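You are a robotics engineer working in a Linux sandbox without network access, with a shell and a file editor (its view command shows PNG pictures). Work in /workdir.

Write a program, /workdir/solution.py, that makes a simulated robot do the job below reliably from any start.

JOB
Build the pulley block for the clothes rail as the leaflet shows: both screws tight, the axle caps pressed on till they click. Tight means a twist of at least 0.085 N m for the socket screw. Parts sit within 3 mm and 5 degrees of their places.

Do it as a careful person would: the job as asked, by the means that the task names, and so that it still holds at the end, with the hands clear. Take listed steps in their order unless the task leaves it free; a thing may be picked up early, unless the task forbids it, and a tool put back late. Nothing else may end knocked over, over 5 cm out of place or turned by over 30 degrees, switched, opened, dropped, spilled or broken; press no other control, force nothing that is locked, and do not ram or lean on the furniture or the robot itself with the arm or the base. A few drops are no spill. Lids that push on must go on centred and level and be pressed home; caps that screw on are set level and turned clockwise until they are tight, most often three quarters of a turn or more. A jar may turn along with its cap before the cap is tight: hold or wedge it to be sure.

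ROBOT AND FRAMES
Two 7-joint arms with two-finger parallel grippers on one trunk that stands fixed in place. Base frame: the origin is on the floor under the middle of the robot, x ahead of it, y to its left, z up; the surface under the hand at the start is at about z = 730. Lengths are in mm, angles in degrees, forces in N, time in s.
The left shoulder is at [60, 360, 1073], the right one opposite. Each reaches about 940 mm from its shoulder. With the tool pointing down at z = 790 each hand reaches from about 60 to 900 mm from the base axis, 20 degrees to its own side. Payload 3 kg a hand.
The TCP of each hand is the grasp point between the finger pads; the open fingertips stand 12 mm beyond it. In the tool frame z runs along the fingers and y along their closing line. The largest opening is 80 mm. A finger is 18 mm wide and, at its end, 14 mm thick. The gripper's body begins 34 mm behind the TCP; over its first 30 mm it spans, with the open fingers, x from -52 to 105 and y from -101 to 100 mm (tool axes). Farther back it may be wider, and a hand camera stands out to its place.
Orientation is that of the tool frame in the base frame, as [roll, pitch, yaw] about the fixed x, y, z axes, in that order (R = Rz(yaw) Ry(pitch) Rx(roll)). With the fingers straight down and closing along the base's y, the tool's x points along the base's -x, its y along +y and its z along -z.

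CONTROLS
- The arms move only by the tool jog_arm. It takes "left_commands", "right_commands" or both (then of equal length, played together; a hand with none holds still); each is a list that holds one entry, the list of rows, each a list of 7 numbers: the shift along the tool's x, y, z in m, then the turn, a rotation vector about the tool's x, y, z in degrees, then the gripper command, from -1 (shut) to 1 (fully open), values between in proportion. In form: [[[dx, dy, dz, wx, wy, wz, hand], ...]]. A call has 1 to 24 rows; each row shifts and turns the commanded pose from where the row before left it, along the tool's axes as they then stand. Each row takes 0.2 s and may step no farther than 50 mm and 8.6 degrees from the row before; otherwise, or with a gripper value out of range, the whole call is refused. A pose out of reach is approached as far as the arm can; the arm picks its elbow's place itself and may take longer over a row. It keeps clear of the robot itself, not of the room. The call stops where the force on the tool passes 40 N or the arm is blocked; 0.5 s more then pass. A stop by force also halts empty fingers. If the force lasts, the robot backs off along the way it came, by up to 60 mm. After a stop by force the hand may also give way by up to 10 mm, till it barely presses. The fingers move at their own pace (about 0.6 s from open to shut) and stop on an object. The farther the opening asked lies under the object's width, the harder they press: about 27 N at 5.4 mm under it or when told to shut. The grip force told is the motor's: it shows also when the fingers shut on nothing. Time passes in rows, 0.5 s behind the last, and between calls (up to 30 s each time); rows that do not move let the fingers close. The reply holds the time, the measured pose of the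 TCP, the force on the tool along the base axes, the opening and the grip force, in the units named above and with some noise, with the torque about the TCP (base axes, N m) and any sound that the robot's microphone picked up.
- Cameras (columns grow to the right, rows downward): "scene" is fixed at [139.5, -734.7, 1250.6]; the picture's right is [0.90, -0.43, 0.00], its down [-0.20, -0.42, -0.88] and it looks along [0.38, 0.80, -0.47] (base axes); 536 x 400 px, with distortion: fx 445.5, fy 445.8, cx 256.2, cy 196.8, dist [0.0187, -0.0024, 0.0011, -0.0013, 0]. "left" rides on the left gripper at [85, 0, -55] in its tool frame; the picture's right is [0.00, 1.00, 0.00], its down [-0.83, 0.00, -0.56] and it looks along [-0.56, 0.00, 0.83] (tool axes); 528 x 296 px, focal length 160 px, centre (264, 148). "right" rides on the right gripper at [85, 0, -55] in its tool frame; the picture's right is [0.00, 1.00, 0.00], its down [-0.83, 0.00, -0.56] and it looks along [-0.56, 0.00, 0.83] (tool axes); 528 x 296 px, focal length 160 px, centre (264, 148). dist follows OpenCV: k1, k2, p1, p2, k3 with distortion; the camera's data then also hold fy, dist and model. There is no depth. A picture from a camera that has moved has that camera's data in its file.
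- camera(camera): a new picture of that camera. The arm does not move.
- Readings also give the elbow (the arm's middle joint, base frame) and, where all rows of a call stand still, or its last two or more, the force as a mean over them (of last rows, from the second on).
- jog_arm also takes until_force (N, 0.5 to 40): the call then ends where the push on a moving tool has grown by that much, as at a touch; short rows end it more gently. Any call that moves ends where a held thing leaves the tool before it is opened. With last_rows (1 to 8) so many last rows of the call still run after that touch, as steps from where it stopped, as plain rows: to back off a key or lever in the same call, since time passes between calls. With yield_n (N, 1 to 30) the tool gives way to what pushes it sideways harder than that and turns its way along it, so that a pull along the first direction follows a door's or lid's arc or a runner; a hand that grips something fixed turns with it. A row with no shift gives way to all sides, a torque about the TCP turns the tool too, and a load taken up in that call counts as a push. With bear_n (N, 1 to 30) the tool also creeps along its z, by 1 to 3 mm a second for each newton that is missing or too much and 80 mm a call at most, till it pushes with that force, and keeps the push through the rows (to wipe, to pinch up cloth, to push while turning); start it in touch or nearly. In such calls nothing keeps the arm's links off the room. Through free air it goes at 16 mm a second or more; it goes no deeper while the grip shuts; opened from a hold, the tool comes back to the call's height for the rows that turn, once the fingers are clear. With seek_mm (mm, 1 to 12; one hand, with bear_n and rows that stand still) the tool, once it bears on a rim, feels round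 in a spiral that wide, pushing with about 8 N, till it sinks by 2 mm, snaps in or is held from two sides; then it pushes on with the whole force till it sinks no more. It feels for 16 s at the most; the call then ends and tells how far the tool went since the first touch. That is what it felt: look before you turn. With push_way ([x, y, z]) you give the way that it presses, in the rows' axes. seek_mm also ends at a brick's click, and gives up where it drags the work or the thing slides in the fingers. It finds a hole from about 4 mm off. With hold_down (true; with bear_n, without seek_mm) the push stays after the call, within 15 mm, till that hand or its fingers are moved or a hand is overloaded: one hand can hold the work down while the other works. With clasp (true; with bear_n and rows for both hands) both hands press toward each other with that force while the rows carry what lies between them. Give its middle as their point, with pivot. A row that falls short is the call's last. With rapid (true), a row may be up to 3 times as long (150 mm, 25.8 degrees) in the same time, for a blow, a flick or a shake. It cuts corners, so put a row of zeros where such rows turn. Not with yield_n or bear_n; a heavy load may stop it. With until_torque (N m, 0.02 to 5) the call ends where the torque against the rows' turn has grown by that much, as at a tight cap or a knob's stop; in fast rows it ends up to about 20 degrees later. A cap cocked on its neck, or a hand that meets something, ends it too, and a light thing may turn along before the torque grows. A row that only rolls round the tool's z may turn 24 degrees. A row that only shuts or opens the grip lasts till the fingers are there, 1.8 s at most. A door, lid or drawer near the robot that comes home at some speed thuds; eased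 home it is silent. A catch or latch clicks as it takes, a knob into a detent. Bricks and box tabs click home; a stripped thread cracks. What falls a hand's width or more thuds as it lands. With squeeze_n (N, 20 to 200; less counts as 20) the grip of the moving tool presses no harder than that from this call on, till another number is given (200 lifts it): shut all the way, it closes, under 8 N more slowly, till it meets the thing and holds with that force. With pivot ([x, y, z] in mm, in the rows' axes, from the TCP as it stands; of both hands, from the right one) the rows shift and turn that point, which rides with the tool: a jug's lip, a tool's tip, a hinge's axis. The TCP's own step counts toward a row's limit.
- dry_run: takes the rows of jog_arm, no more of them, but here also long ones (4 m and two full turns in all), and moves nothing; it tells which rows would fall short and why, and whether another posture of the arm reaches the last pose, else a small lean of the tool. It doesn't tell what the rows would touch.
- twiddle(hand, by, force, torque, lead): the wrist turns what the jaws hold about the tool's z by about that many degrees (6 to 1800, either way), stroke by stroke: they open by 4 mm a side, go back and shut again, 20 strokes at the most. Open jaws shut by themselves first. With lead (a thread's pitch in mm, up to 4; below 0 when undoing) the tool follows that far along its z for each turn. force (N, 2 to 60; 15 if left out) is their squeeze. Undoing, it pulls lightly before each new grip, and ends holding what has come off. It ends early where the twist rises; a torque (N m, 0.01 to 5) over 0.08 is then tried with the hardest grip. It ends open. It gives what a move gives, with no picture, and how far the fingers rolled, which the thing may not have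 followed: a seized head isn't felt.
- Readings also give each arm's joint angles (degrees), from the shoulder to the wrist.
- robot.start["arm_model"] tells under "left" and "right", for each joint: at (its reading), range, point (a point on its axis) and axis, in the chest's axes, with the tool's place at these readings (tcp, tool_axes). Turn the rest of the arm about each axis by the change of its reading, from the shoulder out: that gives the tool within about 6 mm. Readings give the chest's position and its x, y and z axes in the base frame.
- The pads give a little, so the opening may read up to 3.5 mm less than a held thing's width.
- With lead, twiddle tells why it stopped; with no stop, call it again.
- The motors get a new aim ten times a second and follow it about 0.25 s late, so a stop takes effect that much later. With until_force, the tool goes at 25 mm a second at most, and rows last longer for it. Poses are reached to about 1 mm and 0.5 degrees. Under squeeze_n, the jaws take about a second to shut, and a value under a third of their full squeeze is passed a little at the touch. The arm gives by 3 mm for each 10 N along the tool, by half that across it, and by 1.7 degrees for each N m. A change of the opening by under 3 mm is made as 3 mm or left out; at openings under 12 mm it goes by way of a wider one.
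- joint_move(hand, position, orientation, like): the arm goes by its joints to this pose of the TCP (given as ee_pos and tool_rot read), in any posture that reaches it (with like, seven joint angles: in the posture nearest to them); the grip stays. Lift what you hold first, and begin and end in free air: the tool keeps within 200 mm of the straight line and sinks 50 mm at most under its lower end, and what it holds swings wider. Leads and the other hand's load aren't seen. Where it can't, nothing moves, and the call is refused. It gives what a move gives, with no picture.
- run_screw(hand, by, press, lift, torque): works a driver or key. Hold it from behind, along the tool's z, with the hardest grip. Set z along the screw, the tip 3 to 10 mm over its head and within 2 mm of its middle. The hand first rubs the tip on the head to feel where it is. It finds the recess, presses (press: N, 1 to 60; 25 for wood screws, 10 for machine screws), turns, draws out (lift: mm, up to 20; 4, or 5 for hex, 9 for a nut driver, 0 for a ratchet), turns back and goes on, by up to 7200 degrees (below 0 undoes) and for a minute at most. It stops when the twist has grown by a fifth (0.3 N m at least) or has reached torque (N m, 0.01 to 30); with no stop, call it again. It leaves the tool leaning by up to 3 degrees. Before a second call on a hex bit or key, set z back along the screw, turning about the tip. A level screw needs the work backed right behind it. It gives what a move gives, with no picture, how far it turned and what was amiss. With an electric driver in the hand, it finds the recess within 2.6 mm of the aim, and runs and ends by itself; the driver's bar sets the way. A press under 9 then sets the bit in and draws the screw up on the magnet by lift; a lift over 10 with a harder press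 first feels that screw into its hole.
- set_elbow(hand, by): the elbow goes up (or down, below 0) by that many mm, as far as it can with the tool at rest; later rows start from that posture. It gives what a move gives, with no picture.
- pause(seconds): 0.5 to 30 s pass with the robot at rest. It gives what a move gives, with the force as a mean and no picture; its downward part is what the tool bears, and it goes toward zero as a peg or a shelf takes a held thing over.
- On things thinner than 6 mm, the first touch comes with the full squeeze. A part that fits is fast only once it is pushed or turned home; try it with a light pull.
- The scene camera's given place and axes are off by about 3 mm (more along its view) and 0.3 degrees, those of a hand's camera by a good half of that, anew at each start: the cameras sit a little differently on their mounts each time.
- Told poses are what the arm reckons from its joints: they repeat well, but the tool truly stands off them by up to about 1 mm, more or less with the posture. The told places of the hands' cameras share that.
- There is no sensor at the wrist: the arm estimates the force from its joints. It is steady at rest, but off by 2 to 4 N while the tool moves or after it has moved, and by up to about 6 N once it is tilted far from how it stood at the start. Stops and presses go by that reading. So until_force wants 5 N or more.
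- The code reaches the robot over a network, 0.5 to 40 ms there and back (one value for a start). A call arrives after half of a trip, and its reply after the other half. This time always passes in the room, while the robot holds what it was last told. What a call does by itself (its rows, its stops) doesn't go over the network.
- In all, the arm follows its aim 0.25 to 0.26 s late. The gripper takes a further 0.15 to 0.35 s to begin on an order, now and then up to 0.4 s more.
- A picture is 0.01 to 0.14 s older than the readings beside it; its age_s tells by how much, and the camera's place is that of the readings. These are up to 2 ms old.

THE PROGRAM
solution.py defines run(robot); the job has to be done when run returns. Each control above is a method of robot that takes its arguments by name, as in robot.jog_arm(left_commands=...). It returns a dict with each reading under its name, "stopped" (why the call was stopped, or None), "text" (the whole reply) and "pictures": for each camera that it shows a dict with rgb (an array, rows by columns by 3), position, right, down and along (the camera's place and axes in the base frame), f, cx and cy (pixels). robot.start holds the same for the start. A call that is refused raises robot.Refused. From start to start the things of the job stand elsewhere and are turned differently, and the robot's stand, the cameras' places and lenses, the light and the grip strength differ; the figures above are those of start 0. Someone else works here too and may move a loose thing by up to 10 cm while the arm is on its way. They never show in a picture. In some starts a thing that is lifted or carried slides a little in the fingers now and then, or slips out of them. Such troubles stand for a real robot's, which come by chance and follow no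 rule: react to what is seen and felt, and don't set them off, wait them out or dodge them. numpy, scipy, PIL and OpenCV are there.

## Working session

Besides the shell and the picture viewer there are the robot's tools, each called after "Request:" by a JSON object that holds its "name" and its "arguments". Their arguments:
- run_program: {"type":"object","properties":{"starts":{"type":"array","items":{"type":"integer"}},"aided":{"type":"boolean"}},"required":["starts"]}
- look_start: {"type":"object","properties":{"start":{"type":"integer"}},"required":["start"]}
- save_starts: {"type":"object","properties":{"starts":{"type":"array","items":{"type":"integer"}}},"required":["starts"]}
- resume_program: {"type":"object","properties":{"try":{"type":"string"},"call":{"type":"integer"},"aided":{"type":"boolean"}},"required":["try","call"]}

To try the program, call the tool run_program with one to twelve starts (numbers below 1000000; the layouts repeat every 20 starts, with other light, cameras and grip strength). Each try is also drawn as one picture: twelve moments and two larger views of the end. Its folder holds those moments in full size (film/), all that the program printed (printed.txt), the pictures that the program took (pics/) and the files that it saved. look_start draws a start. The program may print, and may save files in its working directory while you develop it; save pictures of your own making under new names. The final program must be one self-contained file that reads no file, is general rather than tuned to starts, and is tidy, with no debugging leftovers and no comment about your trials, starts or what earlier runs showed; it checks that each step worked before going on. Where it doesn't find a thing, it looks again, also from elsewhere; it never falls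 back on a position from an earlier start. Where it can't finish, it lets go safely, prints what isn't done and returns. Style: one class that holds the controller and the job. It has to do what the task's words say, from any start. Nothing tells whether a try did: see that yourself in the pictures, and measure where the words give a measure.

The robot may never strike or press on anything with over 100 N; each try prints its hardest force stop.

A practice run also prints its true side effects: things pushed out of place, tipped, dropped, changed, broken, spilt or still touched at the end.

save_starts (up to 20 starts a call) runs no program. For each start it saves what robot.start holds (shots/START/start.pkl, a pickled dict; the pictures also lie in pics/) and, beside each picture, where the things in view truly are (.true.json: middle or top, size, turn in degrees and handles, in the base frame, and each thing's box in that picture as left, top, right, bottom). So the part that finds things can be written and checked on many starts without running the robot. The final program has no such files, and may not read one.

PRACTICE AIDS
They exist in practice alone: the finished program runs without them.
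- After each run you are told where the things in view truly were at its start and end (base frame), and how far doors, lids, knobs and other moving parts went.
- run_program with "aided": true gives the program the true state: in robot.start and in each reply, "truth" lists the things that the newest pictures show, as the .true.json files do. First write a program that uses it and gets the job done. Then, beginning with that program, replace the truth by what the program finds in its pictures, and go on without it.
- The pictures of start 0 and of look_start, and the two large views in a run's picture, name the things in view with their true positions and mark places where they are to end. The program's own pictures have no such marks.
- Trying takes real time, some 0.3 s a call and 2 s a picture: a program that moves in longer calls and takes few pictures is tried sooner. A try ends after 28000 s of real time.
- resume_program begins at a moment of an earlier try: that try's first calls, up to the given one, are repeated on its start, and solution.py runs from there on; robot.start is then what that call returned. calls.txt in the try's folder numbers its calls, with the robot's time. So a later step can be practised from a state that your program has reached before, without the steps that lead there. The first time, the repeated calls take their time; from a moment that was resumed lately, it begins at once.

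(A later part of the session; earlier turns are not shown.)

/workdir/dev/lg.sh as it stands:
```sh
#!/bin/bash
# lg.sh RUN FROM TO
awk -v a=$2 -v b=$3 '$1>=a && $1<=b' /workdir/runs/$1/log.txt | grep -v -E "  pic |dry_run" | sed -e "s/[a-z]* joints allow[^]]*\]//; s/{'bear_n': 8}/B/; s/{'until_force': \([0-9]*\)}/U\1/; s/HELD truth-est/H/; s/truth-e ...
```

Request:
{"name": "run_program", "arguments": {"starts": [228,229,230,231,232,233,234,235,236,237,238,239], "aided": true}}

```text
start 228: the program ran to its end; ended at 1269 s after 750 calls; force stops 0; side effects: none; picture: runs/031_start228/film.png
truly, at the start (base frame, mm): upper cheek middle [623.0, 1.0, 758.0], turned -90.0 degrees; axle middle [445.0, 165.0, 769.0], turned -90.0 degrees; flanged bush middle [504.0, 330.0, 739.0], turned -61.0 degrees; large sheave middle [561.0, 166.0, 749.0], turned 93.0 degrees; axle middle [500.0, 165.0, 769.0], turned -90.0 degrees; flanged bush middle [532.0, 287.0, 751.0], turned 174.0 degrees; small sheave middle [672.0, 279.0, 749.0], turned 75.0 degrees; hanging eye middle [414.0, -226.0, 753.0], turned 85.0 degrees; spacer middle [364.0, -263.0, 753.0], turned -33.0 degrees; axle cap middle [343.0, -91.0, 748.0], turned -169.0 degrees; socket screw middle [495.0, -165.0, 769.0], turned -90.0 degrees; axle cap middle [462.0, -97.0, 748.0], turned -3.0 degrees; socket screw middle [545.0, -165.0, 769.0], turned -90.0 degrees; hex screwdriver middle [590.0, -255.0, 815.0], turned -90.0 degrees; lower cheek middle [525.0, 1.0, 748.0], turned -90.0 degrees; pulley board middle [495.0, 0.0, 760.0], turned -90.0 degrees
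truly, at the end (base frame, mm): upper cheek middle [525.0, 1.0, 778.0], turned -91.0 degrees; axle middle [525.0, -26.0, 769.0], turned -93.0 degrees; flanged bush middle [525.0, -26.0, 763.0], turned -73.0 degrees; large sheave middle [526.0, 24.0, 763.0], turned 62.0 degrees; axle middle [525.0, 24.0, 769.0], turned -147.0 degrees; flanged bush middle [526.0, 24.0, 763.0], turned 159.0 degrees; small sheave middle [525.0, -26.0, 763.0], turned 2.0 degrees; hanging eye middle [526.0, 85.0, 761.0], turned -91.0 degrees; spacer middle [524.0, -66.0, 761.0], turned -33.0 degrees; axle cap middle [525.0, -26.0, 791.0], turned -169.0 degrees; socket screw middle [524.0, -66.0, 767.0], turned 72.0 degrees; axle cap middle [525.0, 24.0, 791.0], turned -4.0 degrees; socket screw middle [526.0, 70.0, 767.0], turned 70.0 degrees; hex screwdriver middle [590.0, -254.0, 815.0], turned -157.0 degrees
drill socket screw hex screwdriver axle
Trying to fit the axle: DRILL the axle slipped
Trying to insert a screw: DRILL the socket screw slipped
Trying to insert a screw: the socket screw does not come to stand upright
Trying to tighten a screw: DRILL the hex screwdriver slipped
Trying to tighten a screw: the fingers closed to 0 mm on the hex screwdriver
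Trying to tighten a screw: the driver missed the socket
The pulley block is built.

start 229: the program ran to its end; ended at 1391 s after 738 calls; force stops 0; side effects: none; picture: runs/031_start229/film.png
truly, at the start (base frame, mm): upper cheek middle [673.0, -99.0, 758.0], turned -90.0 degrees; axle middle [495.0, 65.0, 769.0], turned -90.0 degrees; flanged bush middle [405.0, 24.0, 751.0], turned -113.0 degrees; large sheave middle [637.0, 220.0, 737.0], turned -78.0 degrees; axle middle [550.0, 65.0, 769.0], turned -90.0 degrees; flanged bush middle [485.0, 24.0, 751.0], turned -46.0 degrees; small sheave middle [667.0, 145.0, 749.0], turned -3.0 degrees; hanging eye middle [484.0, -275.0, 753.0], turned 38.0 degrees; spacer middle [412.0, -311.0, 753.0], turned 46.0 degrees; axle cap middle [451.0, -426.0, 736.0], turned 18.0 degrees; socket screw middle [545.0, -265.0, 769.0], turned -90.0 degrees; axle cap middle [380.0, -142.0, 748.0], turned -10.0 degrees; socket screw middle [595.0, -265.0, 769.0], turned -90.0 degrees; hex screwdriver middle [640.0, -355.0, 815.0], turned -90.0 degrees; lower cheek middle [575.0, -99.0, 748.0], turned -90.0 degrees; pulley board middle [545.0, -100.0, 760.0], turned -90.0 degrees
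truly, at the end (base frame, mm): upper cheek middle [574.0, -97.0, 778.0], turned -90.0 degrees; axle middle [574.0, -125.0, 769.0], turned -78.0 degrees; flanged bush middle [574.0, -125.0, 763.0], turned -108.0 degrees; large sheave middle [574.0, -75.0, 763.0], turned -78.0 degrees; axle middle [574.0, -75.0, 769.0], turned -79.0 degrees; flanged bush middle [574.0, -75.0, 763.0], turned -45.0 degrees; small sheave middle [574.0, -124.0, 763.0], turned -18.0 degrees; hanging eye middle [574.0, -14.0, 761.0], turned -90.0 degrees; spacer middle [574.0, -165.0, 761.0], turned 61.0 degrees; axle cap middle [451.0, -426.0, 736.0], turned 18.0 degrees; socket screw middle [574.0, -165.0, 767.0], turned 96.0 degrees; axle cap middle [380.0, -142.0, 748.0], turned -10.0 degrees; socket screw middle [574.0, -29.0, 767.0], turned -96.0 degrees
drill axle hex screwdriver socket screw
Trying to fit the axle: DRILL the axle slipped
Trying to fit the upper cheek: the upper cheek slipped from the fingers
Trying to insert a screw: DRILL the socket screw slipped
Trying to insert a screw: the socket screw does not come to stand upright
Trying to tighten a screw: DRILL the hex screwdriver slipped
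Trying to tighten a screw: the hand finds no room at the hex screwdriver
Trying to tighten a screw: the hand finds no room at the hex screwdriver
Trying to tighten a screw: the hand finds no room at the hex screwdriver
Trying to tighten a screw: the hand finds no room at the hex screwdriver
Trying to tighten a screw: the hand finds no room at the hex screwdriver
Trying to tighten a screw: the hand finds no room at the hex screwdriver
Trying to tighten a screw: the hand finds no room at the hex screwdriver
Trying to tighten a screw: the hand finds no room at the hex screwdriver
Not done: tighten a screw; put the screwdriver back; set an axle cap on; press an axle cap home; set an axle cap on; press an axle cap home

start 230: the program ran to its end; ended at 1040 s after 618 calls; force stops 0; side effects: none; picture: runs/031_start230/film.png
truly, at the start (base frame, mm): upper cheek middle [723.0, -99.0, 758.0], turned -90.0 degrees; axle middle [545.0, 65.0, 769.0], turned -90.0 degrees; flanged bush middle [484.0, 70.0, 751.0], turned 48.0 degrees; large sheave middle [736.0, 140.0, 749.0], turned 104.0 degrees; axle middle [600.0, 65.0, 769.0], turned -90.0 degrees; flanged bush middle [484.0, 183.0, 751.0], turned -170.0 degrees; small sheave middle [650.0, 238.0, 737.0], turned 59.0 degrees; hanging eye middle [575.0, -223.0, 753.0], turned 14.0 degrees; spacer middle [538.0, -105.0, 753.0], turned 152.0 degrees; axle cap middle [556.0, -279.0, 748.0], turned 111.0 degrees; socket screw middle [595.0, -265.0, 769.0], turned -90.0 degrees; axle cap middle [618.0, -449.0, 736.0], turned -1.0 degrees; socket screw middle [645.0, -265.0, 769.0], turned -90.0 degrees; hex screwdriver middle [690.0, -355.0, 815.0], turned -90.0 degrees; lower cheek middle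 [625.0, -99.0, 748.0], turned -90.0 degrees; pulley board middle [595.0, -100.0, 760.0], turned -90.0 degrees
truly, at the end (base frame, mm): upper cheek middle [626.0, -98.0, 778.0], turned -91.0 degrees; axle middle [625.0, -125.0, 769.0], turned -87.0 degrees; flanged bush middle [626.0, -75.0, 763.0], turned 48.0 degrees; large sheave middle [626.0, -74.0, 763.0], turned 59.0 degrees; axle middle [626.0, -75.0, 769.0], turned 89.0 degrees; flanged bush middle [625.0, -125.0, 763.0], turned -173.0 degrees; small sheave middle [625.0, -125.0, 763.0], turned 44.0 degrees; hanging eye middle [626.0, -14.0, 761.0], turned -91.0 degrees; spacer middle [624.0, -165.0, 761.0], turned -159.0 degrees; axle cap middle [626.0, -75.0, 790.0], turned 125.0 degrees; socket screw middle [624.0, -165.0, 767.0], turned 69.0 degrees; axle cap middle [625.0, -125.0, 791.0], turned 14.0 degrees; socket screw middle [626.0, -29.0, 767.0], turned 145.0 degrees; hex screwdriver middle [690.0, -355.0, 815.0], turned 69.0 degrees
drill axle hex screwdriver socket screw
Trying to fit the axle: DRILL the axle slipped
Trying to insert a screw: DRILL the socket screw slipped
Trying to tighten a screw: DRILL the hex screwdriver slipped
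Trying to press an axle cap home: the cap did not click
The pulley block is built.

start 231: the program ran to its end; ended at 1189 s after 694 calls; force stops 1, the hardest at 40 N; side effects: none; picture: runs/031_start231/film.png
truly, at the start (base frame, mm): upper cheek middle [673.0, 1.0, 758.0], turned -90.0 degrees; axle middle [495.0, 165.0, 769.0], turned -90.0 degrees; flanged bush middle [390.0, 37.0, 751.0], turned -90.0 degrees; large sheave middle [641.0, 312.0, 744.0], turned -142.0 degrees; axle middle [550.0, 165.0, 769.0], turned -90.0 degrees; flanged bush middle [402.0, 160.0, 751.0], turned -24.0 degrees; small sheave middle [686.0, 226.0, 749.0], turned 158.0 degrees; hanging eye middle [497.0, -45.0, 753.0], turned -40.0 degrees; spacer middle [438.0, -273.0, 753.0], turned 135.0 degrees; axle cap middle [522.0, 45.0, 748.0], turned 129.0 degrees; socket screw middle [545.0, -165.0, 769.0], turned -90.0 degrees; axle cap middle [455.0, -137.0, 748.0], turned -125.0 degrees; socket screw middle [595.0, -165.0, 769.0], turned -90.0 degrees; hex screwdriver middle [640.0, -255.0, 815.0], turned -90.0 degrees; lower cheek middle [575.0, 1.0, 748.0], turned -90.0 degrees; pulley board middle [545.0, 0.0, 760.0], turned -90.0 degrees
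truly, at the end (base frame, mm): upper cheek middle [575.0, 1.0, 778.0], turned -90.0 degrees; axle middle [575.0, -26.0, 769.0], turned -77.0 degrees; large sheave middle [575.0, 24.0, 763.0], turned 139.0 degrees; axle middle [575.0, 24.0, 769.0], turned -90.0 degrees; hanging eye middle [575.0, 86.0, 761.0], turned -90.0 degrees; axle cap middle [522.0, 45.0, 748.0], turned 129.0 degrees; socket screw middle [545.0, -165.0, 769.0], turned -90.0 degrees; axle cap middle [455.0, -137.0, 748.0], turned -125.0 degrees; socket screw middle [589.0, 39.0, 788.0], turned 13.0 degrees; hex screwdriver middle [640.0, -255.0, 815.0], turned -90.0 degrees
drill hex screwdriver axle socket screw
Trying to fit the axle: DRILL the axle slipped
Trying to fit the axle: the hand finds no room at the axle
Trying to insert a screw: DRILL the socket screw slipped
Trying to insert a screw: the hand met something on its way down
Trying to insert a screw: the hand met something on its way down
Trying to insert a screw: the socket screw does not come to stand upright
Trying to insert a screw: the hand met something on its way down
Trying to insert a screw: the hand met something on its way down
Trying to insert a screw: the hand finds no room at the socket screw
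Trying to insert a screw: the hand met something on its way down
Trying to insert a screw: the hand met something on its way down
Not done: insert a screw; insert a screw; run a screw in; run a screw in; tighten a screw; tighten a screw; put the screwdriver back; set an axle cap on; press an axle cap home; set an axle cap on; press an axle cap home

start 232: the program ran to its end; ended at 1287 s after 746 calls; force stops 0; side effects: none; picture: runs/031_start232/film.png
truly, at the start (base frame, mm): upper cheek middle [623.0, -49.0, 758.0], turned -90.0 degrees; axle middle [445.0, 115.0, 769.0], turned -90.0 degrees; flanged bush middle [473.0, 252.0, 744.0], turned -38.0 degrees; large sheave middle [618.0, 82.0, 749.0], turned 177.0 degrees; axle middle [500.0, 115.0, 769.0], turned -90.0 degrees; flanged bush middle [368.0, -16.0, 751.0], turned -177.0 degrees; small sheave middle [607.0, 283.0, 737.0], turned -176.0 degrees; hanging eye middle [396.0, -173.0, 753.0], turned 113.0 degrees; spacer middle [322.0, -126.0, 753.0], turned -73.0 degrees; axle cap middle [355.0, -312.0, 748.0], turned 87.0 degrees; socket screw middle [495.0, -215.0, 769.0], turned -90.0 degrees; axle cap middle [370.0, -233.0, 748.0], turned 170.0 degrees; socket screw middle [545.0, -215.0, 769.0], turned -90.0 degrees; hex screwdriver middle [590.0, -305.0, 815.0], turned -90.0 degrees; pulley leaflet middle [833.0, 36.0, 863.0], turned -82.0 degrees; lower cheek middle [525.0, -49.0, 748.0], turned -90.0 degrees
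truly, at the end (base frame, mm): upper cheek middle [526.0, -49.0, 778.0], turned -90.0 degrees; large sheave middle [526.0, -26.0, 763.0], turned 177.0 degrees; hanging eye middle [526.0, 36.0, 761.0], turned -90.0 degrees; spacer middle [525.0, -117.0, 761.0], turned -75.0 degrees; axle cap middle [526.0, -76.0, 791.0], turned 102.0 degrees; socket screw middle [525.0, -116.0, 767.0], turned 80.0 degrees; axle cap middle [526.0, -26.0, 791.0], turned 170.0 degrees; socket screw middle [526.0, 20.0, 767.0], turned 80.0 degrees; hex screwdriver middle [590.0, -304.0, 815.0], turned 68.0 degrees
drill socket screw hex screwdriver axle
Trying to insert a screw: DRILL the socket screw slipped
Trying to insert a screw: the socket screw does not come to stand upright
Trying to tighten a screw: DRILL the hex screwdriver slipped
Trying to tighten a screw: the driver missed the socket
The pulley block is built.

start 233: the program ran to its end; ended at 1148 s after 725 calls; force stops 0; side effects: none; picture: runs/031_start233/film.png
truly, at the start (base frame, mm): upper cheek middle [573.0, 51.0, 758.0], turned -90.0 degrees; axle middle [395.0, 215.0, 769.0], turned -90.0 degrees; flanged bush middle [382.0, 153.0, 751.0], turned 158.0 degrees; large sheave middle [593.0, 336.0, 749.0], turned 65.0 degrees; axle middle [450.0, 215.0, 769.0], turned -90.0 degrees; flanged bush middle [439.0, 329.0, 751.0], turned 38.0 degrees; small sheave middle [562.0, 212.0, 749.0], turned -105.0 degrees; hanging eye middle [330.0, 312.0, 753.0], turned -20.0 degrees; spacer middle [323.0, -146.0, 753.0], turned 150.0 degrees; axle cap middle [457.0, -64.0, 748.0], turned -85.0 degrees; socket screw middle [445.0, -115.0, 769.0], turned -90.0 degrees; axle cap middle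 [491.0, -310.0, 736.0], turned 163.0 degrees; socket screw middle [495.0, -115.0, 769.0], turned -90.0 degrees; hex screwdriver middle [540.0, -205.0, 815.0], turned -90.0 degrees; lower cheek middle [475.0, 51.0, 748.0], turned -90.0 degrees; pulley board middle [445.0, 50.0, 760.0], turned -90.0 degrees
truly, at the end (base frame, mm): upper cheek middle [476.0, 50.0, 778.0], turned -90.0 degrees; large sheave middle [476.0, 73.0, 763.0], turned 23.0 degrees; hanging eye middle [476.0, 135.0, 761.0], turned -91.0 degrees; spacer middle [474.0, -17.0, 761.0], turned 150.0 degrees; axle cap middle [475.0, 23.0, 791.0], turned -86.0 degrees; socket screw middle [474.0, -17.0, 767.0], turned 97.0 degrees; axle cap middle [476.0, 73.0, 791.0], turned 178.0 degrees; socket screw middle [476.0, 119.0, 767.0], turned -161.0 degrees; hex screwdriver middle [540.0, -206.0, 815.0], turned -1.0 degrees
drill socket screw hex screwdriver axle
Trying to fit the axle: DRILL the axle slipped
Trying to insert a screw: DRILL the socket screw slipped
Trying to tighten a screw: DRILL the hex screwdriver slipped
The pulley block is built.

start 234: the program ran to its end; ended at 1237 s after 772 calls; force stops 0; side effects: none; picture: runs/031_start234/film.png
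truly, at the start (base frame, mm): upper cheek middle [573.0, 1.0, 758.0], turned -90.0 degrees; axle middle [395.0, 165.0, 769.0], turned -90.0 degrees; flanged bush middle [366.0, 227.0, 751.0], turned -112.0 degrees; large sheave middle [554.0, 278.0, 749.0], turned -151.0 degrees; axle middle [450.0, 165.0, 769.0], turned -90.0 degrees; flanged bush middle [420.0, 118.0, 751.0], turned -33.0 degrees; small sheave middle [524.0, 162.0, 749.0], turned -175.0 degrees; hanging eye middle [335.0, 23.0, 753.0], turned -18.0 degrees; spacer middle [277.0, -87.0, 753.0], turned -175.0 degrees; axle cap middle [452.0, -339.0, 736.0], turned -138.0 degrees; socket screw middle [445.0, -165.0, 769.0], turned -90.0 degrees; axle cap middle [331.0, -204.0, 748.0], turned -107.0 degrees; socket screw middle [495.0, -165.0, 769.0], turned -90.0 degrees; hex screwdriver middle [540.0, -255.0, 815.0], turned -90.0 degrees; pulley leaflet middle [768.0, 25.0, 863.0], turned -95.0 degrees; lower cheek middle [475.0, 1.0, 748.0], turned -90.0 degrees
truly, at the end (base frame, mm): upper cheek middle [477.0, 3.0, 778.0], turned -90.0 degrees; axle middle [477.0, -25.0, 769.0], turned -57.0 degrees; large sheave middle [477.0, 26.0, 763.0], turned -133.0 degrees; axle middle [477.0, 25.0, 769.0], turned -79.0 degrees; small sheave middle [477.0, -25.0, 763.0], turned -153.0 degrees; hanging eye middle [478.0, 87.0, 761.0], turned -90.0 degrees; spacer middle [477.0, -65.0, 761.0], turned 180.0 degrees; axle cap middle [477.0, 25.0, 791.0], turned -123.0 degrees; socket screw middle [477.0, -65.0, 767.0], turned -88.0 degrees; axle cap middle [477.0, -25.0, 791.0], turned -107.0 degrees; socket screw middle [478.0, 71.0, 767.0], turned 81.0 degrees; hex screwdriver middle [543.0, -254.0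, 815.0], turned -173.0 degrees
drill hex screwdriver axle socket screw
Trying to fit the axle: DRILL the axle slipped
Trying to insert a screw: DRILL the socket screw slipped
Trying to tighten a screw: DRILL the hex screwdriver slipped
Trying to tighten a screw: the driver missed the socket
Trying to put the screwdriver back: the hex screwdriver slipped from the fingers
The pulley block is built.

start 235: the program ran to its end; ended at 944 s after 553 calls; force stops 0; side effects: none; picture: runs/031_start235/film.png
truly, at the start (base frame, mm): upper cheek middle [573.0, -49.0, 758.0], turned -90.0 degrees; axle middle [395.0, 115.0, 769.0], turned -90.0 degrees; flanged bush middle [356.0, 161.0, 751.0], turned 21.0 degrees; large sheave middle [603.0, 211.0, 749.0], turned 167.0 degrees; axle middle [450.0, 115.0, 769.0], turned -90.0 degrees; flanged bush middle [302.0, 128.0, 751.0], turned 160.0 degrees; small sheave middle [512.0, 136.0, 749.0], turned -179.0 degrees; hanging eye middle [455.0, 282.0, 741.0], turned 59.0 degrees; spacer middle [397.0, 24.0, 753.0], turned 46.0 degrees; axle cap middle [350.0, -170.0, 748.0], turned 127.0 degrees; socket screw middle [445.0, -215.0, 769.0], turned -90.0 degrees; axle cap middle [355.0, -387.0, 736.0], turned -93.0 degrees; socket screw middle [495.0, -215.0, 769.0], turned -90.0 degrees; hex screwdriver middle [540.0, -305.0, 815.0], turned -90.0 degrees; lower cheek middle [475.0, -49.0, 748.0], turned -90.0 degrees; pulley board middle [445.0, -50.0, 760.0], turned -90.0 degrees
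truly, at the end (base frame, mm): upper cheek middle [474.0, -49.0, 778.0], turned -90.0 degrees; axle middle [475.0, -76.0, 769.0], turned -101.0 degrees; flanged bush middle [475.0, -26.0, 763.0], turned 20.0 degrees; large sheave middle [475.0, -26.0, 763.0], turned 108.0 degrees; axle middle [475.0, -26.0, 769.0], turned -101.0 degrees; flanged bush middle [474.0, -76.0, 763.0], turned 158.0 degrees; small sheave middle [474.0, -75.0, 763.0], turned 150.0 degrees; spacer middle [474.0, -116.0, 761.0], turned 34.0 degrees; axle cap middle [475.0, -26.0, 791.0], turned 127.0 degrees; socket screw middle [474.0, -116.0, 767.0], turned 75.0 degrees; axle cap middle [475.0, -76.0, 791.0], turned -78.0 degrees; socket screw middle [476.0, 20.0, 767.0], turned -59.0 degrees; hex screwdriver middle [539.0, -305.0, 815.0], turned 159.0 degrees
drill socket screw axle hex screwdriver
Trying to fit the axle: DRILL the axle slipped
Trying to insert a screw: DRILL the socket screw slipped
Trying to tighten a screw: DRILL the hex screwdriver slipped
The pulley block is built.

start 236: the program ran to its end; ended at 1037 s after 622 calls; force stops 0; side effects: none; picture: runs/031_start236/film.png
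truly, at the start (base frame, mm): upper cheek middle [573.0, -49.0, 758.0], turned -90.0 degrees; axle middle [395.0, 115.0, 769.0], turned -90.0 degrees; flanged bush middle [294.0, -57.0, 751.0], turned -65.0 degrees; large sheave middle [580.0, 257.0, 744.0], turned 126.0 degrees; axle middle [450.0, 115.0, 769.0], turned -90.0 degrees; flanged bush middle [331.0, 106.0, 751.0], turned -30.0 degrees; small sheave middle [565.0, 179.0, 749.0], turned -124.0 degrees; hanging eye middle [335.0, 181.0, 753.0], turned -5.0 degrees; spacer middle [435.0, 262.0, 740.0], turned -3.0 degrees; axle cap middle [372.0, -185.0, 748.0], turned -47.0 degrees; socket screw middle [445.0, -215.0, 769.0], turned -90.0 degrees; axle cap middle [393.0, -146.0, 748.0], turned -122.0 degrees; socket screw middle [495.0, -215.0, 769.0], turned -90.0 degrees; hex screwdriver middle [540.0, -305.0, 815.0], turned -90.0 degrees; lower cheek middle [475.0, -49.0, 748.0], turned -90.0 degrees; pulley board middle [445.0, -50.0, 760.0], turned -90.0 degrees
truly, at the end (base frame, mm): upper cheek middle [475.0, -49.0, 778.0], turned -90.0 degrees; axle middle [475.0, -76.0, 769.0], turned -88.0 degrees; large sheave middle [476.0, -26.0, 763.0], turned 63.0 degrees; axle middle [475.0, -26.0, 769.0], turned -86.0 degrees; small sheave middle [475.0, -76.0, 763.0], turned -126.0 degrees; hanging eye middle [476.0, 35.0, 761.0], turned -90.0 degrees; spacer middle [474.0, -116.0, 761.0], turned -103.0 degrees; axle cap middle [475.0, -26.0, 791.0], turned -48.0 degrees; socket screw middle [474.0, -116.0, 767.0], turned 60.0 degrees; axle cap middle [475.0, -76.0, 791.0], turned -122.0 degrees; hex screwdriver middle [540.0, -303.0, 815.0], turned 140.0 degrees
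drill hex screwdriver axle socket screw
Trying to fit the axle: DRILL the axle slipped
Trying to insert a screw: DRILL the socket screw slipped
Trying to tighten a screw: the hex screwdriver slipped from the fingers
Trying to tighten a screw: DRILL the hex screwdriver slipped
The pulley block is built.

start 237: the program ran to its end; ended at 1027 s after 635 calls; force stops 1, the hardest at 40 N; side effects: none; picture: runs/031_start237/film.png
truly, at the start (base frame, mm): upper cheek middle [573.0, -49.0, 758.0], turned -90.0 degrees; axle middle [395.0, 115.0, 769.0], turned -90.0 degrees; flanged bush middle [338.0, 37.0, 751.0], turned 24.0 degrees; large sheave middle [578.0, 256.0, 745.0], turned 159.0 degrees; axle middle [450.0, 115.0, 769.0], turned -90.0 degrees; flanged bush middle [473.0, 263.0, 739.0], turned -143.0 degrees; small sheave middle [580.0, -212.0, 749.0], turned 103.0 degrees; hanging eye middle [278.0, -13.0, 753.0], turned -91.0 degrees; spacer middle [425.0, -169.0, 753.0], turned 39.0 degrees; axle cap middle [333.0, -43.0, 748.0], turned -73.0 degrees; socket screw middle [445.0, -215.0, 769.0], turned -90.0 degrees; axle cap middle [336.0, -224.0, 748.0], turned -44.0 degrees; socket screw middle [495.0, -215.0, 769.0], turned -90.0 degrees; hex screwdriver middle [540.0, -305.0, 815.0], turned -90.0 degrees; lower cheek middle [475.0, -49.0, 748.0], turned -90.0 degrees; pulley board middle [445.0, -50.0, 760.0], turned -90.0 degrees
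truly, at the end (base frame, mm): upper cheek middle [475.0, -49.0, 778.0], turned -91.0 degrees; axle middle [475.0, -76.0, 769.0], turned -87.0 degrees; flanged bush middle [476.0, -26.0, 763.0], turned 24.0 degrees; large sheave middle [476.0, -27.0, 763.0], turned 123.0 degrees; axle middle [475.0, -26.0, 769.0], turned 80.0 degrees; flanged bush middle [475.0, -76.0, 763.0], turned 180.0 degrees; small sheave middle [475.0, -77.0, 763.0], turned 148.0 degrees; hanging eye middle [476.0, 35.0, 761.0], turned -91.0 degrees; spacer middle [475.0, -117.0, 761.0], turned 55.0 degrees; axle cap middle [475.0, -76.0, 791.0], turned -73.0 degrees; socket screw middle [475.0, -116.0, 767.0], turned 170.0 degrees; axle cap middle [476.0, -26.0, 790.0], turned -44.0 degrees; socket screw middle [476.0, 20.0, 767.0], turned 75.0 degrees; hex screwdriver middle [541.0, -304.0, 815.0], turned -132.0 degrees
drill axle socket screw hex screwdriver
Trying to fit the axle: DRILL the axle slipped
Trying to insert a screw: DRILL the socket screw slipped
Trying to tighten a screw: DRILL the hex screwdriver slipped
Trying to press an axle cap home: the cap did not click
The pulley block is built.

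start 238: the program ran to its end; ended at 1309 s after 761 calls; force stops 1, the hardest at 40 N; side effects: none; picture: runs/031_start238/film.png
truly, at the start (base frame, mm): upper cheek middle [673.0, 51.0, 758.0], turned -90.0 degrees; axle middle [495.0, 215.0, 769.0], turned -90.0 degrees; flanged bush middle [529.0, 366.0, 739.0], turned 32.0 degrees; large sheave middle [714.0, 361.0, 744.0], turned -59.0 degrees; axle middle [550.0, 215.0, 769.0], turned -90.0 degrees; flanged bush middle [449.0, 365.0, 739.0], turned 1.0 degrees; small sheave middle [691.0, 260.0, 749.0], turned 73.0 degrees; hanging eye middle [419.0, 109.0, 753.0], turned 123.0 degrees; spacer middle [493.0, -276.0, 741.0], turned 0.0 degrees; axle cap middle [407.0, -19.0, 748.0], turned 29.0 degrees; socket screw middle [545.0, -115.0, 769.0], turned -90.0 degrees; axle cap middle [495.0, -148.0, 748.0], turned 61.0 degrees; socket screw middle [595.0, -115.0, 769.0], turned -90.0 degrees; hex screwdriver middle [640.0, -205.0, 815.0], turned -90.0 degrees; lower cheek middle [575.0, 51.0, 748.0], turned -90.0 degrees; pulley board middle [545.0, 50.0, 760.0], turned -90.0 degrees
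truly, at the end (base frame, mm): upper cheek middle [576.0, 53.0, 778.0], turned -90.0 degrees; axle middle [575.0, 25.0, 769.0], turned -87.0 degrees; large sheave middle [575.0, 76.0, 763.0], turned -65.0 degrees; axle middle [576.0, 75.0, 769.0], turned -79.0 degrees; hanging eye middle [576.0, 137.0, 761.0], turned -90.0 degrees; spacer middle [575.0, -15.0, 761.0], turned 12.0 degrees; axle cap middle [407.0, -19.0, 748.0], turned 29.0 degrees; socket screw middle [575.0, -15.0, 767.0], turned 93.0 degrees; axle cap middle [495.0, -148.0, 748.0], turned 61.0 degrees; socket screw middle [576.0, 121.0, 767.0], turned 152.0 degrees; hex screwdriver middle [640.0, -203.0, 815.0], turned -113.0 degrees
drill hex screwdriver socket screw axle
Trying to fit the axle: DRILL the axle slipped
Trying to insert a screw: DRILL the socket screw slipped
Trying to insert a screw: the hand finds no room at the socket screw
Trying to run a screw in: the hand was stopped in a stroke
Trying to tighten a screw: DRILL the hex screwdriver slipped
Trying to tighten a screw: the driver missed the socket
Trying to tighten a screw: the driver missed the socket
Trying to tighten a screw: the driver missed the socket
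Trying to tighten a screw: the driver missed the socket
Trying to tighten a screw: the driver missed the socket
Trying to tighten a screw: the driver missed the socket
Trying to tighten a screw: the driver missed the socket
Trying to tighten a screw: the driver missed the socket
Not done: tighten a screw; tighten a screw; put the screwdriver back; set an axle cap on; press an axle cap home; set an axle cap on; press an axle cap home

start 239: the program ran to its end; ended at 1178 s after 874 calls; force stops 0; side effects: none; picture: runs/031_start239/film.png
truly, at the start (base frame, mm): upper cheek middle [573.0, 51.0, 758.0], turned -90.0 degrees; axle middle [395.0, 215.0, 769.0], turned -90.0 degrees; flanged bush middle [481.0, 251.0, 751.0], turned 18.0 degrees; large sheave middle [561.0, 348.0, 747.0], turned 15.0 degrees; axle middle [450.0, 215.0, 769.0], turned -90.0 degrees; flanged bush middle [294.0, 84.0, 751.0], turned -95.0 degrees; small sheave middle [561.0, 193.0, 749.0], turned 144.0 degrees; hanging eye middle [321.0, 152.0, 753.0], turned 32.0 degrees; spacer middle [447.0, 176.0, 753.0], turned 166.0 degrees; axle cap middle [421.0, 67.0, 748.0], turned 49.0 degrees; socket screw middle [445.0, -115.0, 769.0], turned -90.0 degrees; axle cap middle [327.0, -188.0, 748.0], turned -112.0 degrees; socket screw middle [495.0, -115.0, 769.0], turned -90.0 degrees; hex screwdriver middle [540.0, -205.0, 815.0], turned -90.0 degrees; lower cheek middle [475.0, 51.0, 748.0], turned -90.0 degrees; pulley board middle [445.0, 50.0, 760.0], turned -90.0 degrees
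truly, at the end (base frame, mm): upper cheek middle [573.0, 51.0, 758.0], turned -90.0 degrees; axle middle [395.0, 215.0, 769.0], turned -90.0 degrees; flanged bush middle [481.0, 251.0, 751.0], turned 18.0 degrees; large sheave middle [562.0, 348.0, 747.0], turned 15.0 degrees; axle middle [353.0, -50.0, 747.0], turned -104.0 degrees; flanged bush middle [294.0, 84.0, 751.0], turned -95.0 degrees; small sheave middle [561.0, 193.0, 749.0], turned 144.0 degrees; hanging eye middle [321.0, 152.0, 753.0], turned 32.0 degrees; spacer middle [447.0, 176.0, 753.0], turned 166.0 degrees; axle cap middle [422.0, 122.0, 748.0], turned 48.0 degrees; socket screw middle [445.0, -115.0, 769.0], turned -90.0 degrees; axle cap middle [327.0, -188.0, 748.0], turned -112.0 degrees; socket screw middle [495.0, -115.0, 769.0], turned -90.0 degrees; hex screwdriver middle [540.0, -205.0, 815.0], turned -90.0 degrees
drill axle socket screw hex screwdriver
Trying to fit the axle: DRILL the axle slipped
Trying to fit the axle: it found no way there; nothing moved
Trying to fit the axle: the left hand did not get through
Trying to fit the axle: the axle does not come to stand upright
Trying to fit the axle: the axle is no longer where it was
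Trying to fit the axle: the left hand did not get through
Trying to fit the axle: the axle is no longer where it was
Trying to fit the axle: the axle does not come to stand upright
Trying to fit the axle: the axle is no longer where it was
Trying to take the hands away: the left hand did not get through
Not done: fit the axle; fit the axle; fit the flanged bush; fit the flanged bush; fit the large sheave; fit the small sheave; fit the hanging eye; fit the spacer; fit the upper cheek; insert a screw; insert a screw; run a screw in; run a screw in; tighten a screw; tighten a screw; put the screwdriver back; set an axle cap on; press an axle cap home; set an axle cap on; press an axle cap home
```

```bash
cd /workdir/dev; grep -n -E "SNAG|DROP|RUN_IN|TIGHTEN" ../runs/031_start238/log.txt | cut -c1-120; awk '/RUN_IN/{f=1} f' ../runs/031_start238/log.txt | head -60 | cut -c1-150 | grep -v " 22 "
```

```text
101:  47   92.4 DROP axle 0 9
104:  49   94.3 SNAG RuntimeError('DRILL the axle slipped')
513: 303  469.7 DROP socket screw 0 13
516: 305  471.5 SNAG RuntimeError('DRILL the socket screw slipped')
543: 322  497.6 SNAG RuntimeError('the hand finds no room at the socket screw')
710: 439  699.9 RUN_IN right (0, 71, 772.5)
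718: 446  724.9 SNAG RuntimeError('the hand was stopped in a stroke')
719: 446  724.9 RUN_IN right (0, 71, 772.5)
738: 464  792.6 RUN_IN right (0, -65, 772.5)
757: 482  860.4 TIGHTEN right (0, 71, 772.5)
775: 494  874.6 DROP hex screwdriver 11 18
778: 496  878.6 SNAG RuntimeError('DRILL the hex screwdriver slipped')
779: 496  878.6 TIGHTEN right (0, 71, 772.5)
849: 547  963.3 SNAG RuntimeError('the driver missed the socket')
850: 547  963.3 TIGHTEN right (0, 71, 772.5)
873: 566  994.5 SNAG RuntimeError('the driver missed the socket')
874: 566  994.5 TIGHTEN right (0, 71, 772.5)
957: 633 1087.3 SNAG RuntimeError('the driver missed the socket')
958: 633 1087.3 TIGHTEN right (0, 71, 772.5)
980: 651 1118.0 SNAG RuntimeError('the driver missed the socket')
981: 651 1118.0 TIGHTEN right (0, 71, 772.5)
1003: 669 1148.5 SNAG RuntimeError('the driver missed the socket')
1004: 669 1148.5 TIGHTEN right (0, 71, 772.5)
1027: 688 1179.5 SNAG RuntimeError('the driver missed the socket')
1028: 688 1179.5 TIGHTEN right (0, 71, 772.5)
1083: 730 1252.2 SNAG RuntimeError('the driver missed the socket')
1084: 730 1252.2 TIGHTEN right (0, 71, 772.5)
1106: 748 1282.8 SNAG RuntimeError('the driver missed the socket')
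 439  699.9 RUN_IN right (0, 71, 772.5)
 440  704.4   jog r 20  [575.  121.9 817.3] [207.9  -0.    0.3] F [-0.8, -2.1, 1.5] Mz 0.02 w 18.8  
 441  705.8   jog r 4 {'until_force': 7} [575.2 121.1 801.4] [207.9  -0.1  -0.1] F [-0.7, -0.7, 0.2] Mz 0.13 w 18.8  
 442  707.8   jog r 7 {'until_force': 6} [576.  121.4 795. ] [207.8  -0.    0. ] F [0.9, -1.0, 5.0] Mz 0.09 w 18.8  
 443  708.5   jog r 1  [573.9 121.6 795.1] [208.3   0.1   0. ] F [1.2, -0.9, 2.0] Mz 0.14 w 18.8  
 446  724.9 SNAG RuntimeError('the hand was stopped in a stroke')
 446  724.9 RUN_IN right (0, 71, 772.5)
 447  725.6   jog r 1  [574.  121.1 816.7] [110.8   0.2   0.1] F [-1.7, -0.5, 1.1] Mz 0.01 w 20.4  stops so far: 1, the hardest at 40 N
 448  729.1   jog r 15  [575.6 121.4 818.4] [208.   -0.1  -0. ] F [-1.4, -1.2, 1.3] Mz 0.02 w 20.4  stops so far: 1, the hardest at 40 N
 449  730.4   jog r 4 {'until_force': 7} [575.2 121.7 802.7] [208.   -0.1  -0. ] F [-0.5, -0.6, 1.0] Mz 0.14 w 20.4  stops so far: 1, the hardest at 4
 450  732.6   jog r 7 {'until_force': 6} [574.9 122.1 795.3] [208.   -0.1  -0. ] F [-0.2, 0.3, 1.6] Mz 0.06 w 20.4  stops so far: 1, the hardest at 40
 451  733.3   jog r 1  [575.3 121.1 797.1] [208.   -0.1  -0. ] F [0.6, -0.3, 0.7] Mz -0.04 w 20.4  stops so far: 1, the hardest at 40 N
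 462  789.1   jog r 1  [574.5 121.5 808. ] [207.6  -0.    0.1] F [-0.8, -1.4, 0.5] Mz 0.02 w 20.0  stops so far: 1, the hardest at 40 N
 463  790.4   jog r 2  [574.5 121.5 808. ] [207.6  -0.    0.1] F [-0.7, -1.3, 0.8] Mz 0.02 w 0.0  stops so far: 1, the hardest at 40 N
 464  792.6   jog r 8 {'until_force': 6} [574.6 121.6 801.3] [207.6  -0.    0.1] F [-1.6, -1.4, 1.0] Mz 0.01 w 0.0  stops so far: 1, the hardest at 40
 464  792.6 RUN_IN right (0, -65, 772.5)
 465  793.4   jog r 1  [574.8 121.1 817.4] [207.6  -0.    0.1] F [-1.5, -1.6, 1.2] Mz 0.02 w 0.0  stops so far: 1, the hardest at 40 N
 466  795.2   jog r 7  [575.5 -15.  817. ] [199.2   0.1  -0.5] F [-1.3, 0.1, -0.2] Mz 0.01 w 20.0  stops so far: 1, the hardest at 40 N
 467  796.6   jog r 4 {'until_force': 7} [575.3 -14.8 801.1] [198.8   0.   -0.1] F [-1.0, -1.1, 0.3] Mz 0.07 w 20.0  stops so far: 1, the hardest at 4
 468  798.6   jog r 7 {'until_force': 6} [575.  -15.1 795.4] [198.8   0.   -0.1] F [-1.7, -1.1, 1.3] Mz 0.0 w 20.0  stops so far: 1, the hardest at 40
 469  799.3   jog r 1  [575.  -14.8 797.3] [198.9   0.1  -0.1] F [-1.5, -0.7, -0.1] Mz 0.03 w 20.0  stops so far: 1, the hardest at 40 N
 480  856.7   jog r 1  [575.1 -15.  807.7] [198.5  -0.2  -0. ] F [-1.4, -1.0, 1.8] Mz -0.04 w 20.4  stops so far: 1, the hardest at 40 N
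 481  858.0   jog r 2  [575.1 -15.  807.7] [198.5  -0.2  -0. ] F [-1.4, -1.0, 1.9] Mz -0.04 w 0.0  stops so far: 1, the hardest at 40 N
 482  860.4   jog r 8 {'until_force': 6} [575.1 -14.8 801.4] [198.5  -0.2  -0. ] F [-1.2, -0.8, 1.5] Mz 0.01 w 0.0  stops so far: 1, the hardest at 40
 482  860.4 TIGHTEN right (0, 71, 772.5)
 482  860.4 FIND right hex screwdriver
 483  861.1   jog r 1  [575.  -15.2 817.3] [198.6  -0.   -0.1] F [-0.6, 0.4, 1.1] Mz 0.04 w 0.0  stops so far: 1, the hardest at 40 N
 484  863.8   jog r 11  [ 613.8 -179.4  933.4] [135.3  -0.1  -0.5] F [-0.6, -0.2, 0.6] Mz -0.09 w 0.0  stops so far: 1, the hardest at 40 N
 485  863.8   pic 131 right
 486  866.8   jog r 12  [ 656.  -174.6  933.3] [60.2 -0.1 -0.2] F [-2.1, -1.3, -0.3] Mz -0.06 w 0.0  stops so far: 1, the hardest at 40 N
 487  866.8   pic 132 right
 487  866.8     confirm 2 hex screwdriver [ 639.1 -205.   814.4] moved [-0.3 -1.2 -0.6] lean 0 share 0.54 merit 5.3  truth-est [ 0.9 -0.   0.6] tilt 0
 487  866.8 TAKE right hex screwdriver  
 488  866.8   dry_run {'stopped': None, 'every row is in reach': ''} every row is in reach
 489  868.7   jog r 5  [ 639.1 -205.   905. ] [67.4 -0.2 -0.2] F [-0.5, -1.5, 0.8] Mz 0.05 w 40.0  stops so far: 1, the hardest at 40 N
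 490  868.7   pic 133 right
 490  868.7     confirm 1 hex screwdriver [ 638.7 -205.3  814.2] moved [-0.4 -0.3 -0.2] lean 0 share 0.54 merit 4.1  truth-est [1.3 0.3 0.8] tilt 0 ya
```

```bash
cd /workdir/dev; ./lg.sh 031_start238 520 570 140
```

```text
 520 922.1 r 7 [622.6 -175. 931.9] [119.8 0.3 -0.1] F [-0.7, -1.0, 1.3] w 35.3 
 522 925.5 r 14 [671.7 -187.6 932.7] [30.3 0.2 -0.1] F [-1.7, -1.1, 0.5] w 35.3 
 523 925.5 confirm 2 hex screwdriver [640.1 -204.6 814.4] moved [0.6 -0.8 -0.6] share 0.54 merit 5.4 T [0.9 -0.4 0.6] tilt 0 yaw -113
 523 925.5 TAKE right hex screwdriver 
 525 927.8 r 7 [640.5 -204.4 905. ] [67.7 -0.1 -0. ] F [-0.8, -0.7, 1.1] w 40.3 
 526 927.8 confirm 1 hex screwdriver [639.4 -205.3 814.2] moved [-0.7 -0.7 -0.2] share 0.50 merit 3.5 T [1.6 0.3 0.8] tilt 0 yaw -113
 527 928.6 r 1 [639.1 -204. 904.7] [67.7 -0.1 -0. ] F [-0.3, -0.7, 1.2] w 40.3 
 528 931.6 r 12 U7 [639.2 -203.8 859.3] [67.2 -0.1 0. ] F [-1.5, 0.2, 1.5] w 40.3 
 529 932.8 r 2 [639.2 -203.7 859.3] [67.2 -0.1 0. ] F [-1.6, 0.3, 1.6] w 27.4 
 529 932.8 ways 800 ('cost 4', ([67.4, -0. , 0. ]), ([82.4, -0. , 0. ]), 'lean 0')
 530 933.7 r 2 [638.7 -203.7 913.1] [67.2 -0.1 0. ] F [-2.0, -0.7, -1.2] w 27.4 H [0.3 -0.4 0.2] tilt 1 yaw -113 
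 531 937.8 r 18 [588.8 121.2 918.7] [158. -0.2 0.1] F [-1.8, -0.5, -0.5] w 27.4 H [1.4 0.8 0.6] tilt 1 yaw -22 
 532 942.3 r 20 U6 [589.1 121. 896.7] [158. -0.3 0.1] F [-1.2, -0.9, 4.4] w 27.4 H [1.1 1. 0.6] tilt 1 yaw -22 
 532 942.3 SIGHT right 
 533 943.0 r 1 [589. 120.6 916.3] [158. -0.2 0.2] F [0.2, 0.4, -0.8] w 27.4 H [1.2 0.5 0.6] tilt 1 yaw -22 
 534 944.3 r 4 [574.5 121.9 931.6] [158. -0.2 0.1] F [-2.0, -0.9, -0.4] w 27.4 H [1.7 1.1 0.3] tilt 1 yaw -22 
 535 944.3 tip hex screwdriver [2.2 -2. ] 0.49 slack 0.6 lean 1.5 T [0.7 0.8 0.3] tilt 1 yaw -22
 535 944.3 host [0.5 0.2 -0.2]
 536 945.4 r 1 [575.9 122.1 911.8] [158. -1. 1.1] F [-2.2, 0.1, -0.7] w 27.4 H [0.1 0. 0.1] tilt 1 yaw -22 
 537 948.9 r 14 U6 [575.4 121.9 902.8] [158. -1.2 1.3] F [-1.7, -0.6, 0.1] w 27.4 H [-0.2 0.3 0.1] tilt 1 yaw -22 
 538 950.4 r 5 B [575.9 121.9 902.8] [145.8 -1.3 1. ] F [-0.8, -1.1, 7.0] w 27.4 H [0.3 0. 0.1] tilt 1 yaw -34 
 539 951.9 r 5 B [575.6 122. 902.8] [133.9 -1.3 0.9] F [0.7, -1.3, 7.9] w 27.4 H [0.5 0.8 0.1] tilt 1 yaw -46 
 540 953.4 r 5 B [575.4 120.7 902.7] [122.1 -1.4 0.9] F [-1.5, 0.2, 7.8] w 27.4 H [-0.3 1.1 0.2] tilt 1 yaw -58 
 541 954.9 r 5 B [574.9 119.9 902.8] [109.7 -1.5 0.7] F [-1.1, -0.8, 7.7] w 27.4 H [0. 0.7 0.1] tilt 1 yaw -71 
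 542 956.4 r 5 B [574.1 119.9 902.8] [97.9 -1.4 0.8] F [-0.5, -2.0, 8.8] w 27.4 H [-0.2 0.8 0.1] tilt 1 yaw -82 
 543 957.9 r 5 B [573.4 120.9 902.9] [85.7 -1.1 0.9] F [-1.6, -1.4, 7.9] w 27.4 H [-0.4 1.1 -0. ] tilt 1 yaw -95 
 544 959.4 r 5 B [574.7 122.9 902.9] [73.8 -1. 1.1] F [-2.8, -3.8, 7.2] w 27.4 H [0.4 0.1 -0. ] tilt 1 yaw -106 
 545 960.9 r 5 B [574.4 123.5 902.7] [61.9 -1.3 1. ] F [-2.6, -3.2, 7.1] w 27.4 H [0.6 0.3 0.2] tilt 1 yaw -118 
 546 962.4 r 5 B [576.6 122.8 902.8] [49.9 -1.4 1.4] F [-3.9, -0.3, 8.2] w 27.4 H [-0.5 0.8 0.1] tilt 1 yaw -130 
 547 963.3 r 2 [577.1 122.5 902.8] [55.6 -1.5 1.3] F [-1.7, 0.4, 8.1] w 27.4 H [-0.1 1.1 0.1] tilt 1 yaw -125 
 547 963.3 SNAG RuntimeError('the driver missed the socket')
 547 963.3 TIGHTEN right (0, 71, 772.5)
 548 964.0 r 1 [576.7 122.2 913.4] [55.7 -1.2 1.3] F [-0.5, -1.1, -0.1] w 27.4 H [-0.5 0.6 0.5] tilt 1 yaw -125 
 549 964.8 r 1 [577.7 122.1 918.6] [55.7 -1.7 1. ] F [-0.6, -0.9, -1.7] w 27.4 H [0.1 0.5 -0.7] tilt 1 yaw -125 
 550 969.3 r 20 [589.2 121.5 918.1] [157.8 -1.1 1.2] F [-0.5, -1.3, 0.4] w 27.4 H [-0.1 -0.3 -0.2] tilt 1 yaw -22 
 551 973.8 r 20 U6 [588.8 121.6 896.8] [157.8 -1.1 1.2] F [-0.8, -2.4, 5.2] w 27.4 H [0.3 0.6 0.1] tilt 1 yaw -22 
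 551 973.8 SIGHT right 
 552 974.5 r 1 [588.6 120.6 915.7] [157.8 -1.1 1.3] F [-0.5, -0.6, -0.3] w 27.4 H [0.5 -0.4 0.3] tilt 1 yaw -22 
 553 975.8 r 4 [574.6 121.2 939.2] [158.3 -1.3 0.6] F [-0.8, -0.5, 0.7] w 27.4 H [0.5 0.5 -0.2] tilt 1 yaw -22 
 554 975.8 tip hex screwdriver [0.2 0.6] 0.56 slack 0.6 lean 0.5 T [0.5 0.5 -0.2] tilt 1 yaw -22
 554 975.8 host [0.3 0.3 -0.2]
 555 976.6 r 1 [575.6 122. 911.3] [157.8 -1.3 0.8] F [-0.4, -0.8, 0.5] w 27.4 H [0.5 -0.2 -0.3] tilt 1 yaw -22 
 556 980.0 r 14 U6 [575.1 121.9 902.8] [157.8 -1.3 0.9] F [-1.2, -1.2, 0.2] w 27.4 H [0.1 0. 0.2] tilt 1 yaw -22 
 557 981.5 r 5 B [575.4 121.9 902.7] [146.3 -1.4 0.8] F [-0.9, -1.7, 7.5] w 27.4 H [-0.2 -0.1 0.3] tilt 1 yaw -34 
 558 983.0 r 5 B [575.3 120.8 902.8] [134.2 -1.3 0.9] F [-1.1, 0.3, 6.0] w 27.4 H [-0.2 0. 0.2] tilt 1 yaw -46 
 559 984.5 r 5 B [575.6 121.9 902.8] [122. -1.2 1.1] F [0.1, -1.8, 7.4] w 27.4 H [-0.4 0.1 0.2] tilt 1 yaw -58 
 560 986.0 r 5 B [576.3 122.2 902.7] [110. -1.2 1.1] F [-1.8, -1.0, 7.3] w 27.4 H [-0.1 0.7 0.3] tilt 1 yaw -70 
 561 987.5 r 5 B [575.2 123.3 902.8] [97.8 -1. 0.9] F [-1.0, -2.8, 8.4] w 27.4 H [-0.2 0.7 0.2] tilt 1 yaw -82 
 562 989.0 r 5 B [574.4 123.7 902.9] [86.2 -1.1 0.8] F [-1.9, -0.4, 7.1] w 27.4 H [-0.5 0.3 0.1] tilt 1 yaw -94 
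 563 990.6 r 5 B [572.9 122.5 902.6] [74. -1.4 1. ] F [-0.8, 0.1, 8.2] w 27.4 H [-0.9 0.2 0.4] tilt 1 yaw -106 
 564 992.1 r 5 B [572.7 122.5 902.6] [61.9 -1.3 1. ] F [-0.6, 0.5, 7.8] w 27.4 H [-0.7 0.3 0.4] tilt 1 yaw -118 
 565 993.6 r 5 B [572.5 120.7 903. ] [50. -1.4 1.1] F [-1.7, 0.5, 7.7] w 27.4 H [-0.6 1. -0. ] tilt 1 yaw -130 
 566 994.5 r 2 [572.6 120.3 903. ] [55.8 -1.6 1.1] F [0.5, -0.7, 6.5] w 27.4 H [-0.7 1.3 -0. ] tilt 1 yaw -124 
 566 994.5 SNAG RuntimeError('the driver missed the socket')
 566 994.5 TIGHTEN right (0, 71, 772.5)
 566 994.5 INSERT right 
 566 994.5 SIGHT right 
 567 995.2 r 1 [572.5 119.6 915.1] [55.8 -1.3 1.2] F [-2.2, -1.4, 0.0] w 27.4 H [-0.4 1.1 -0.1] tilt 1 yaw -124 
 568 998.9 r 16 [640.2 -203.9 924.1] [67.1 -1. 1.2] F [-2.0, -0.4, 0.8] w 27.4 H [0. 0.9 -0.1] tilt 1 yaw -113 
 569 998.9 tip hex screwdriver [0.2 2.2] 0.55 slack inf lean 1.3 T [0.7 0.5 -0.1] tilt 1 yaw -113
 569 998.9 host [0. 0. 0.]
 570 999.7 r 1 [639.3 -204.3 912.1] [67.5 -1. -0.2] F [-1.1, -0.8, 0.7] w 27.4 H [0.7 0.4 -0.1] tilt 1 yaw -113 
```

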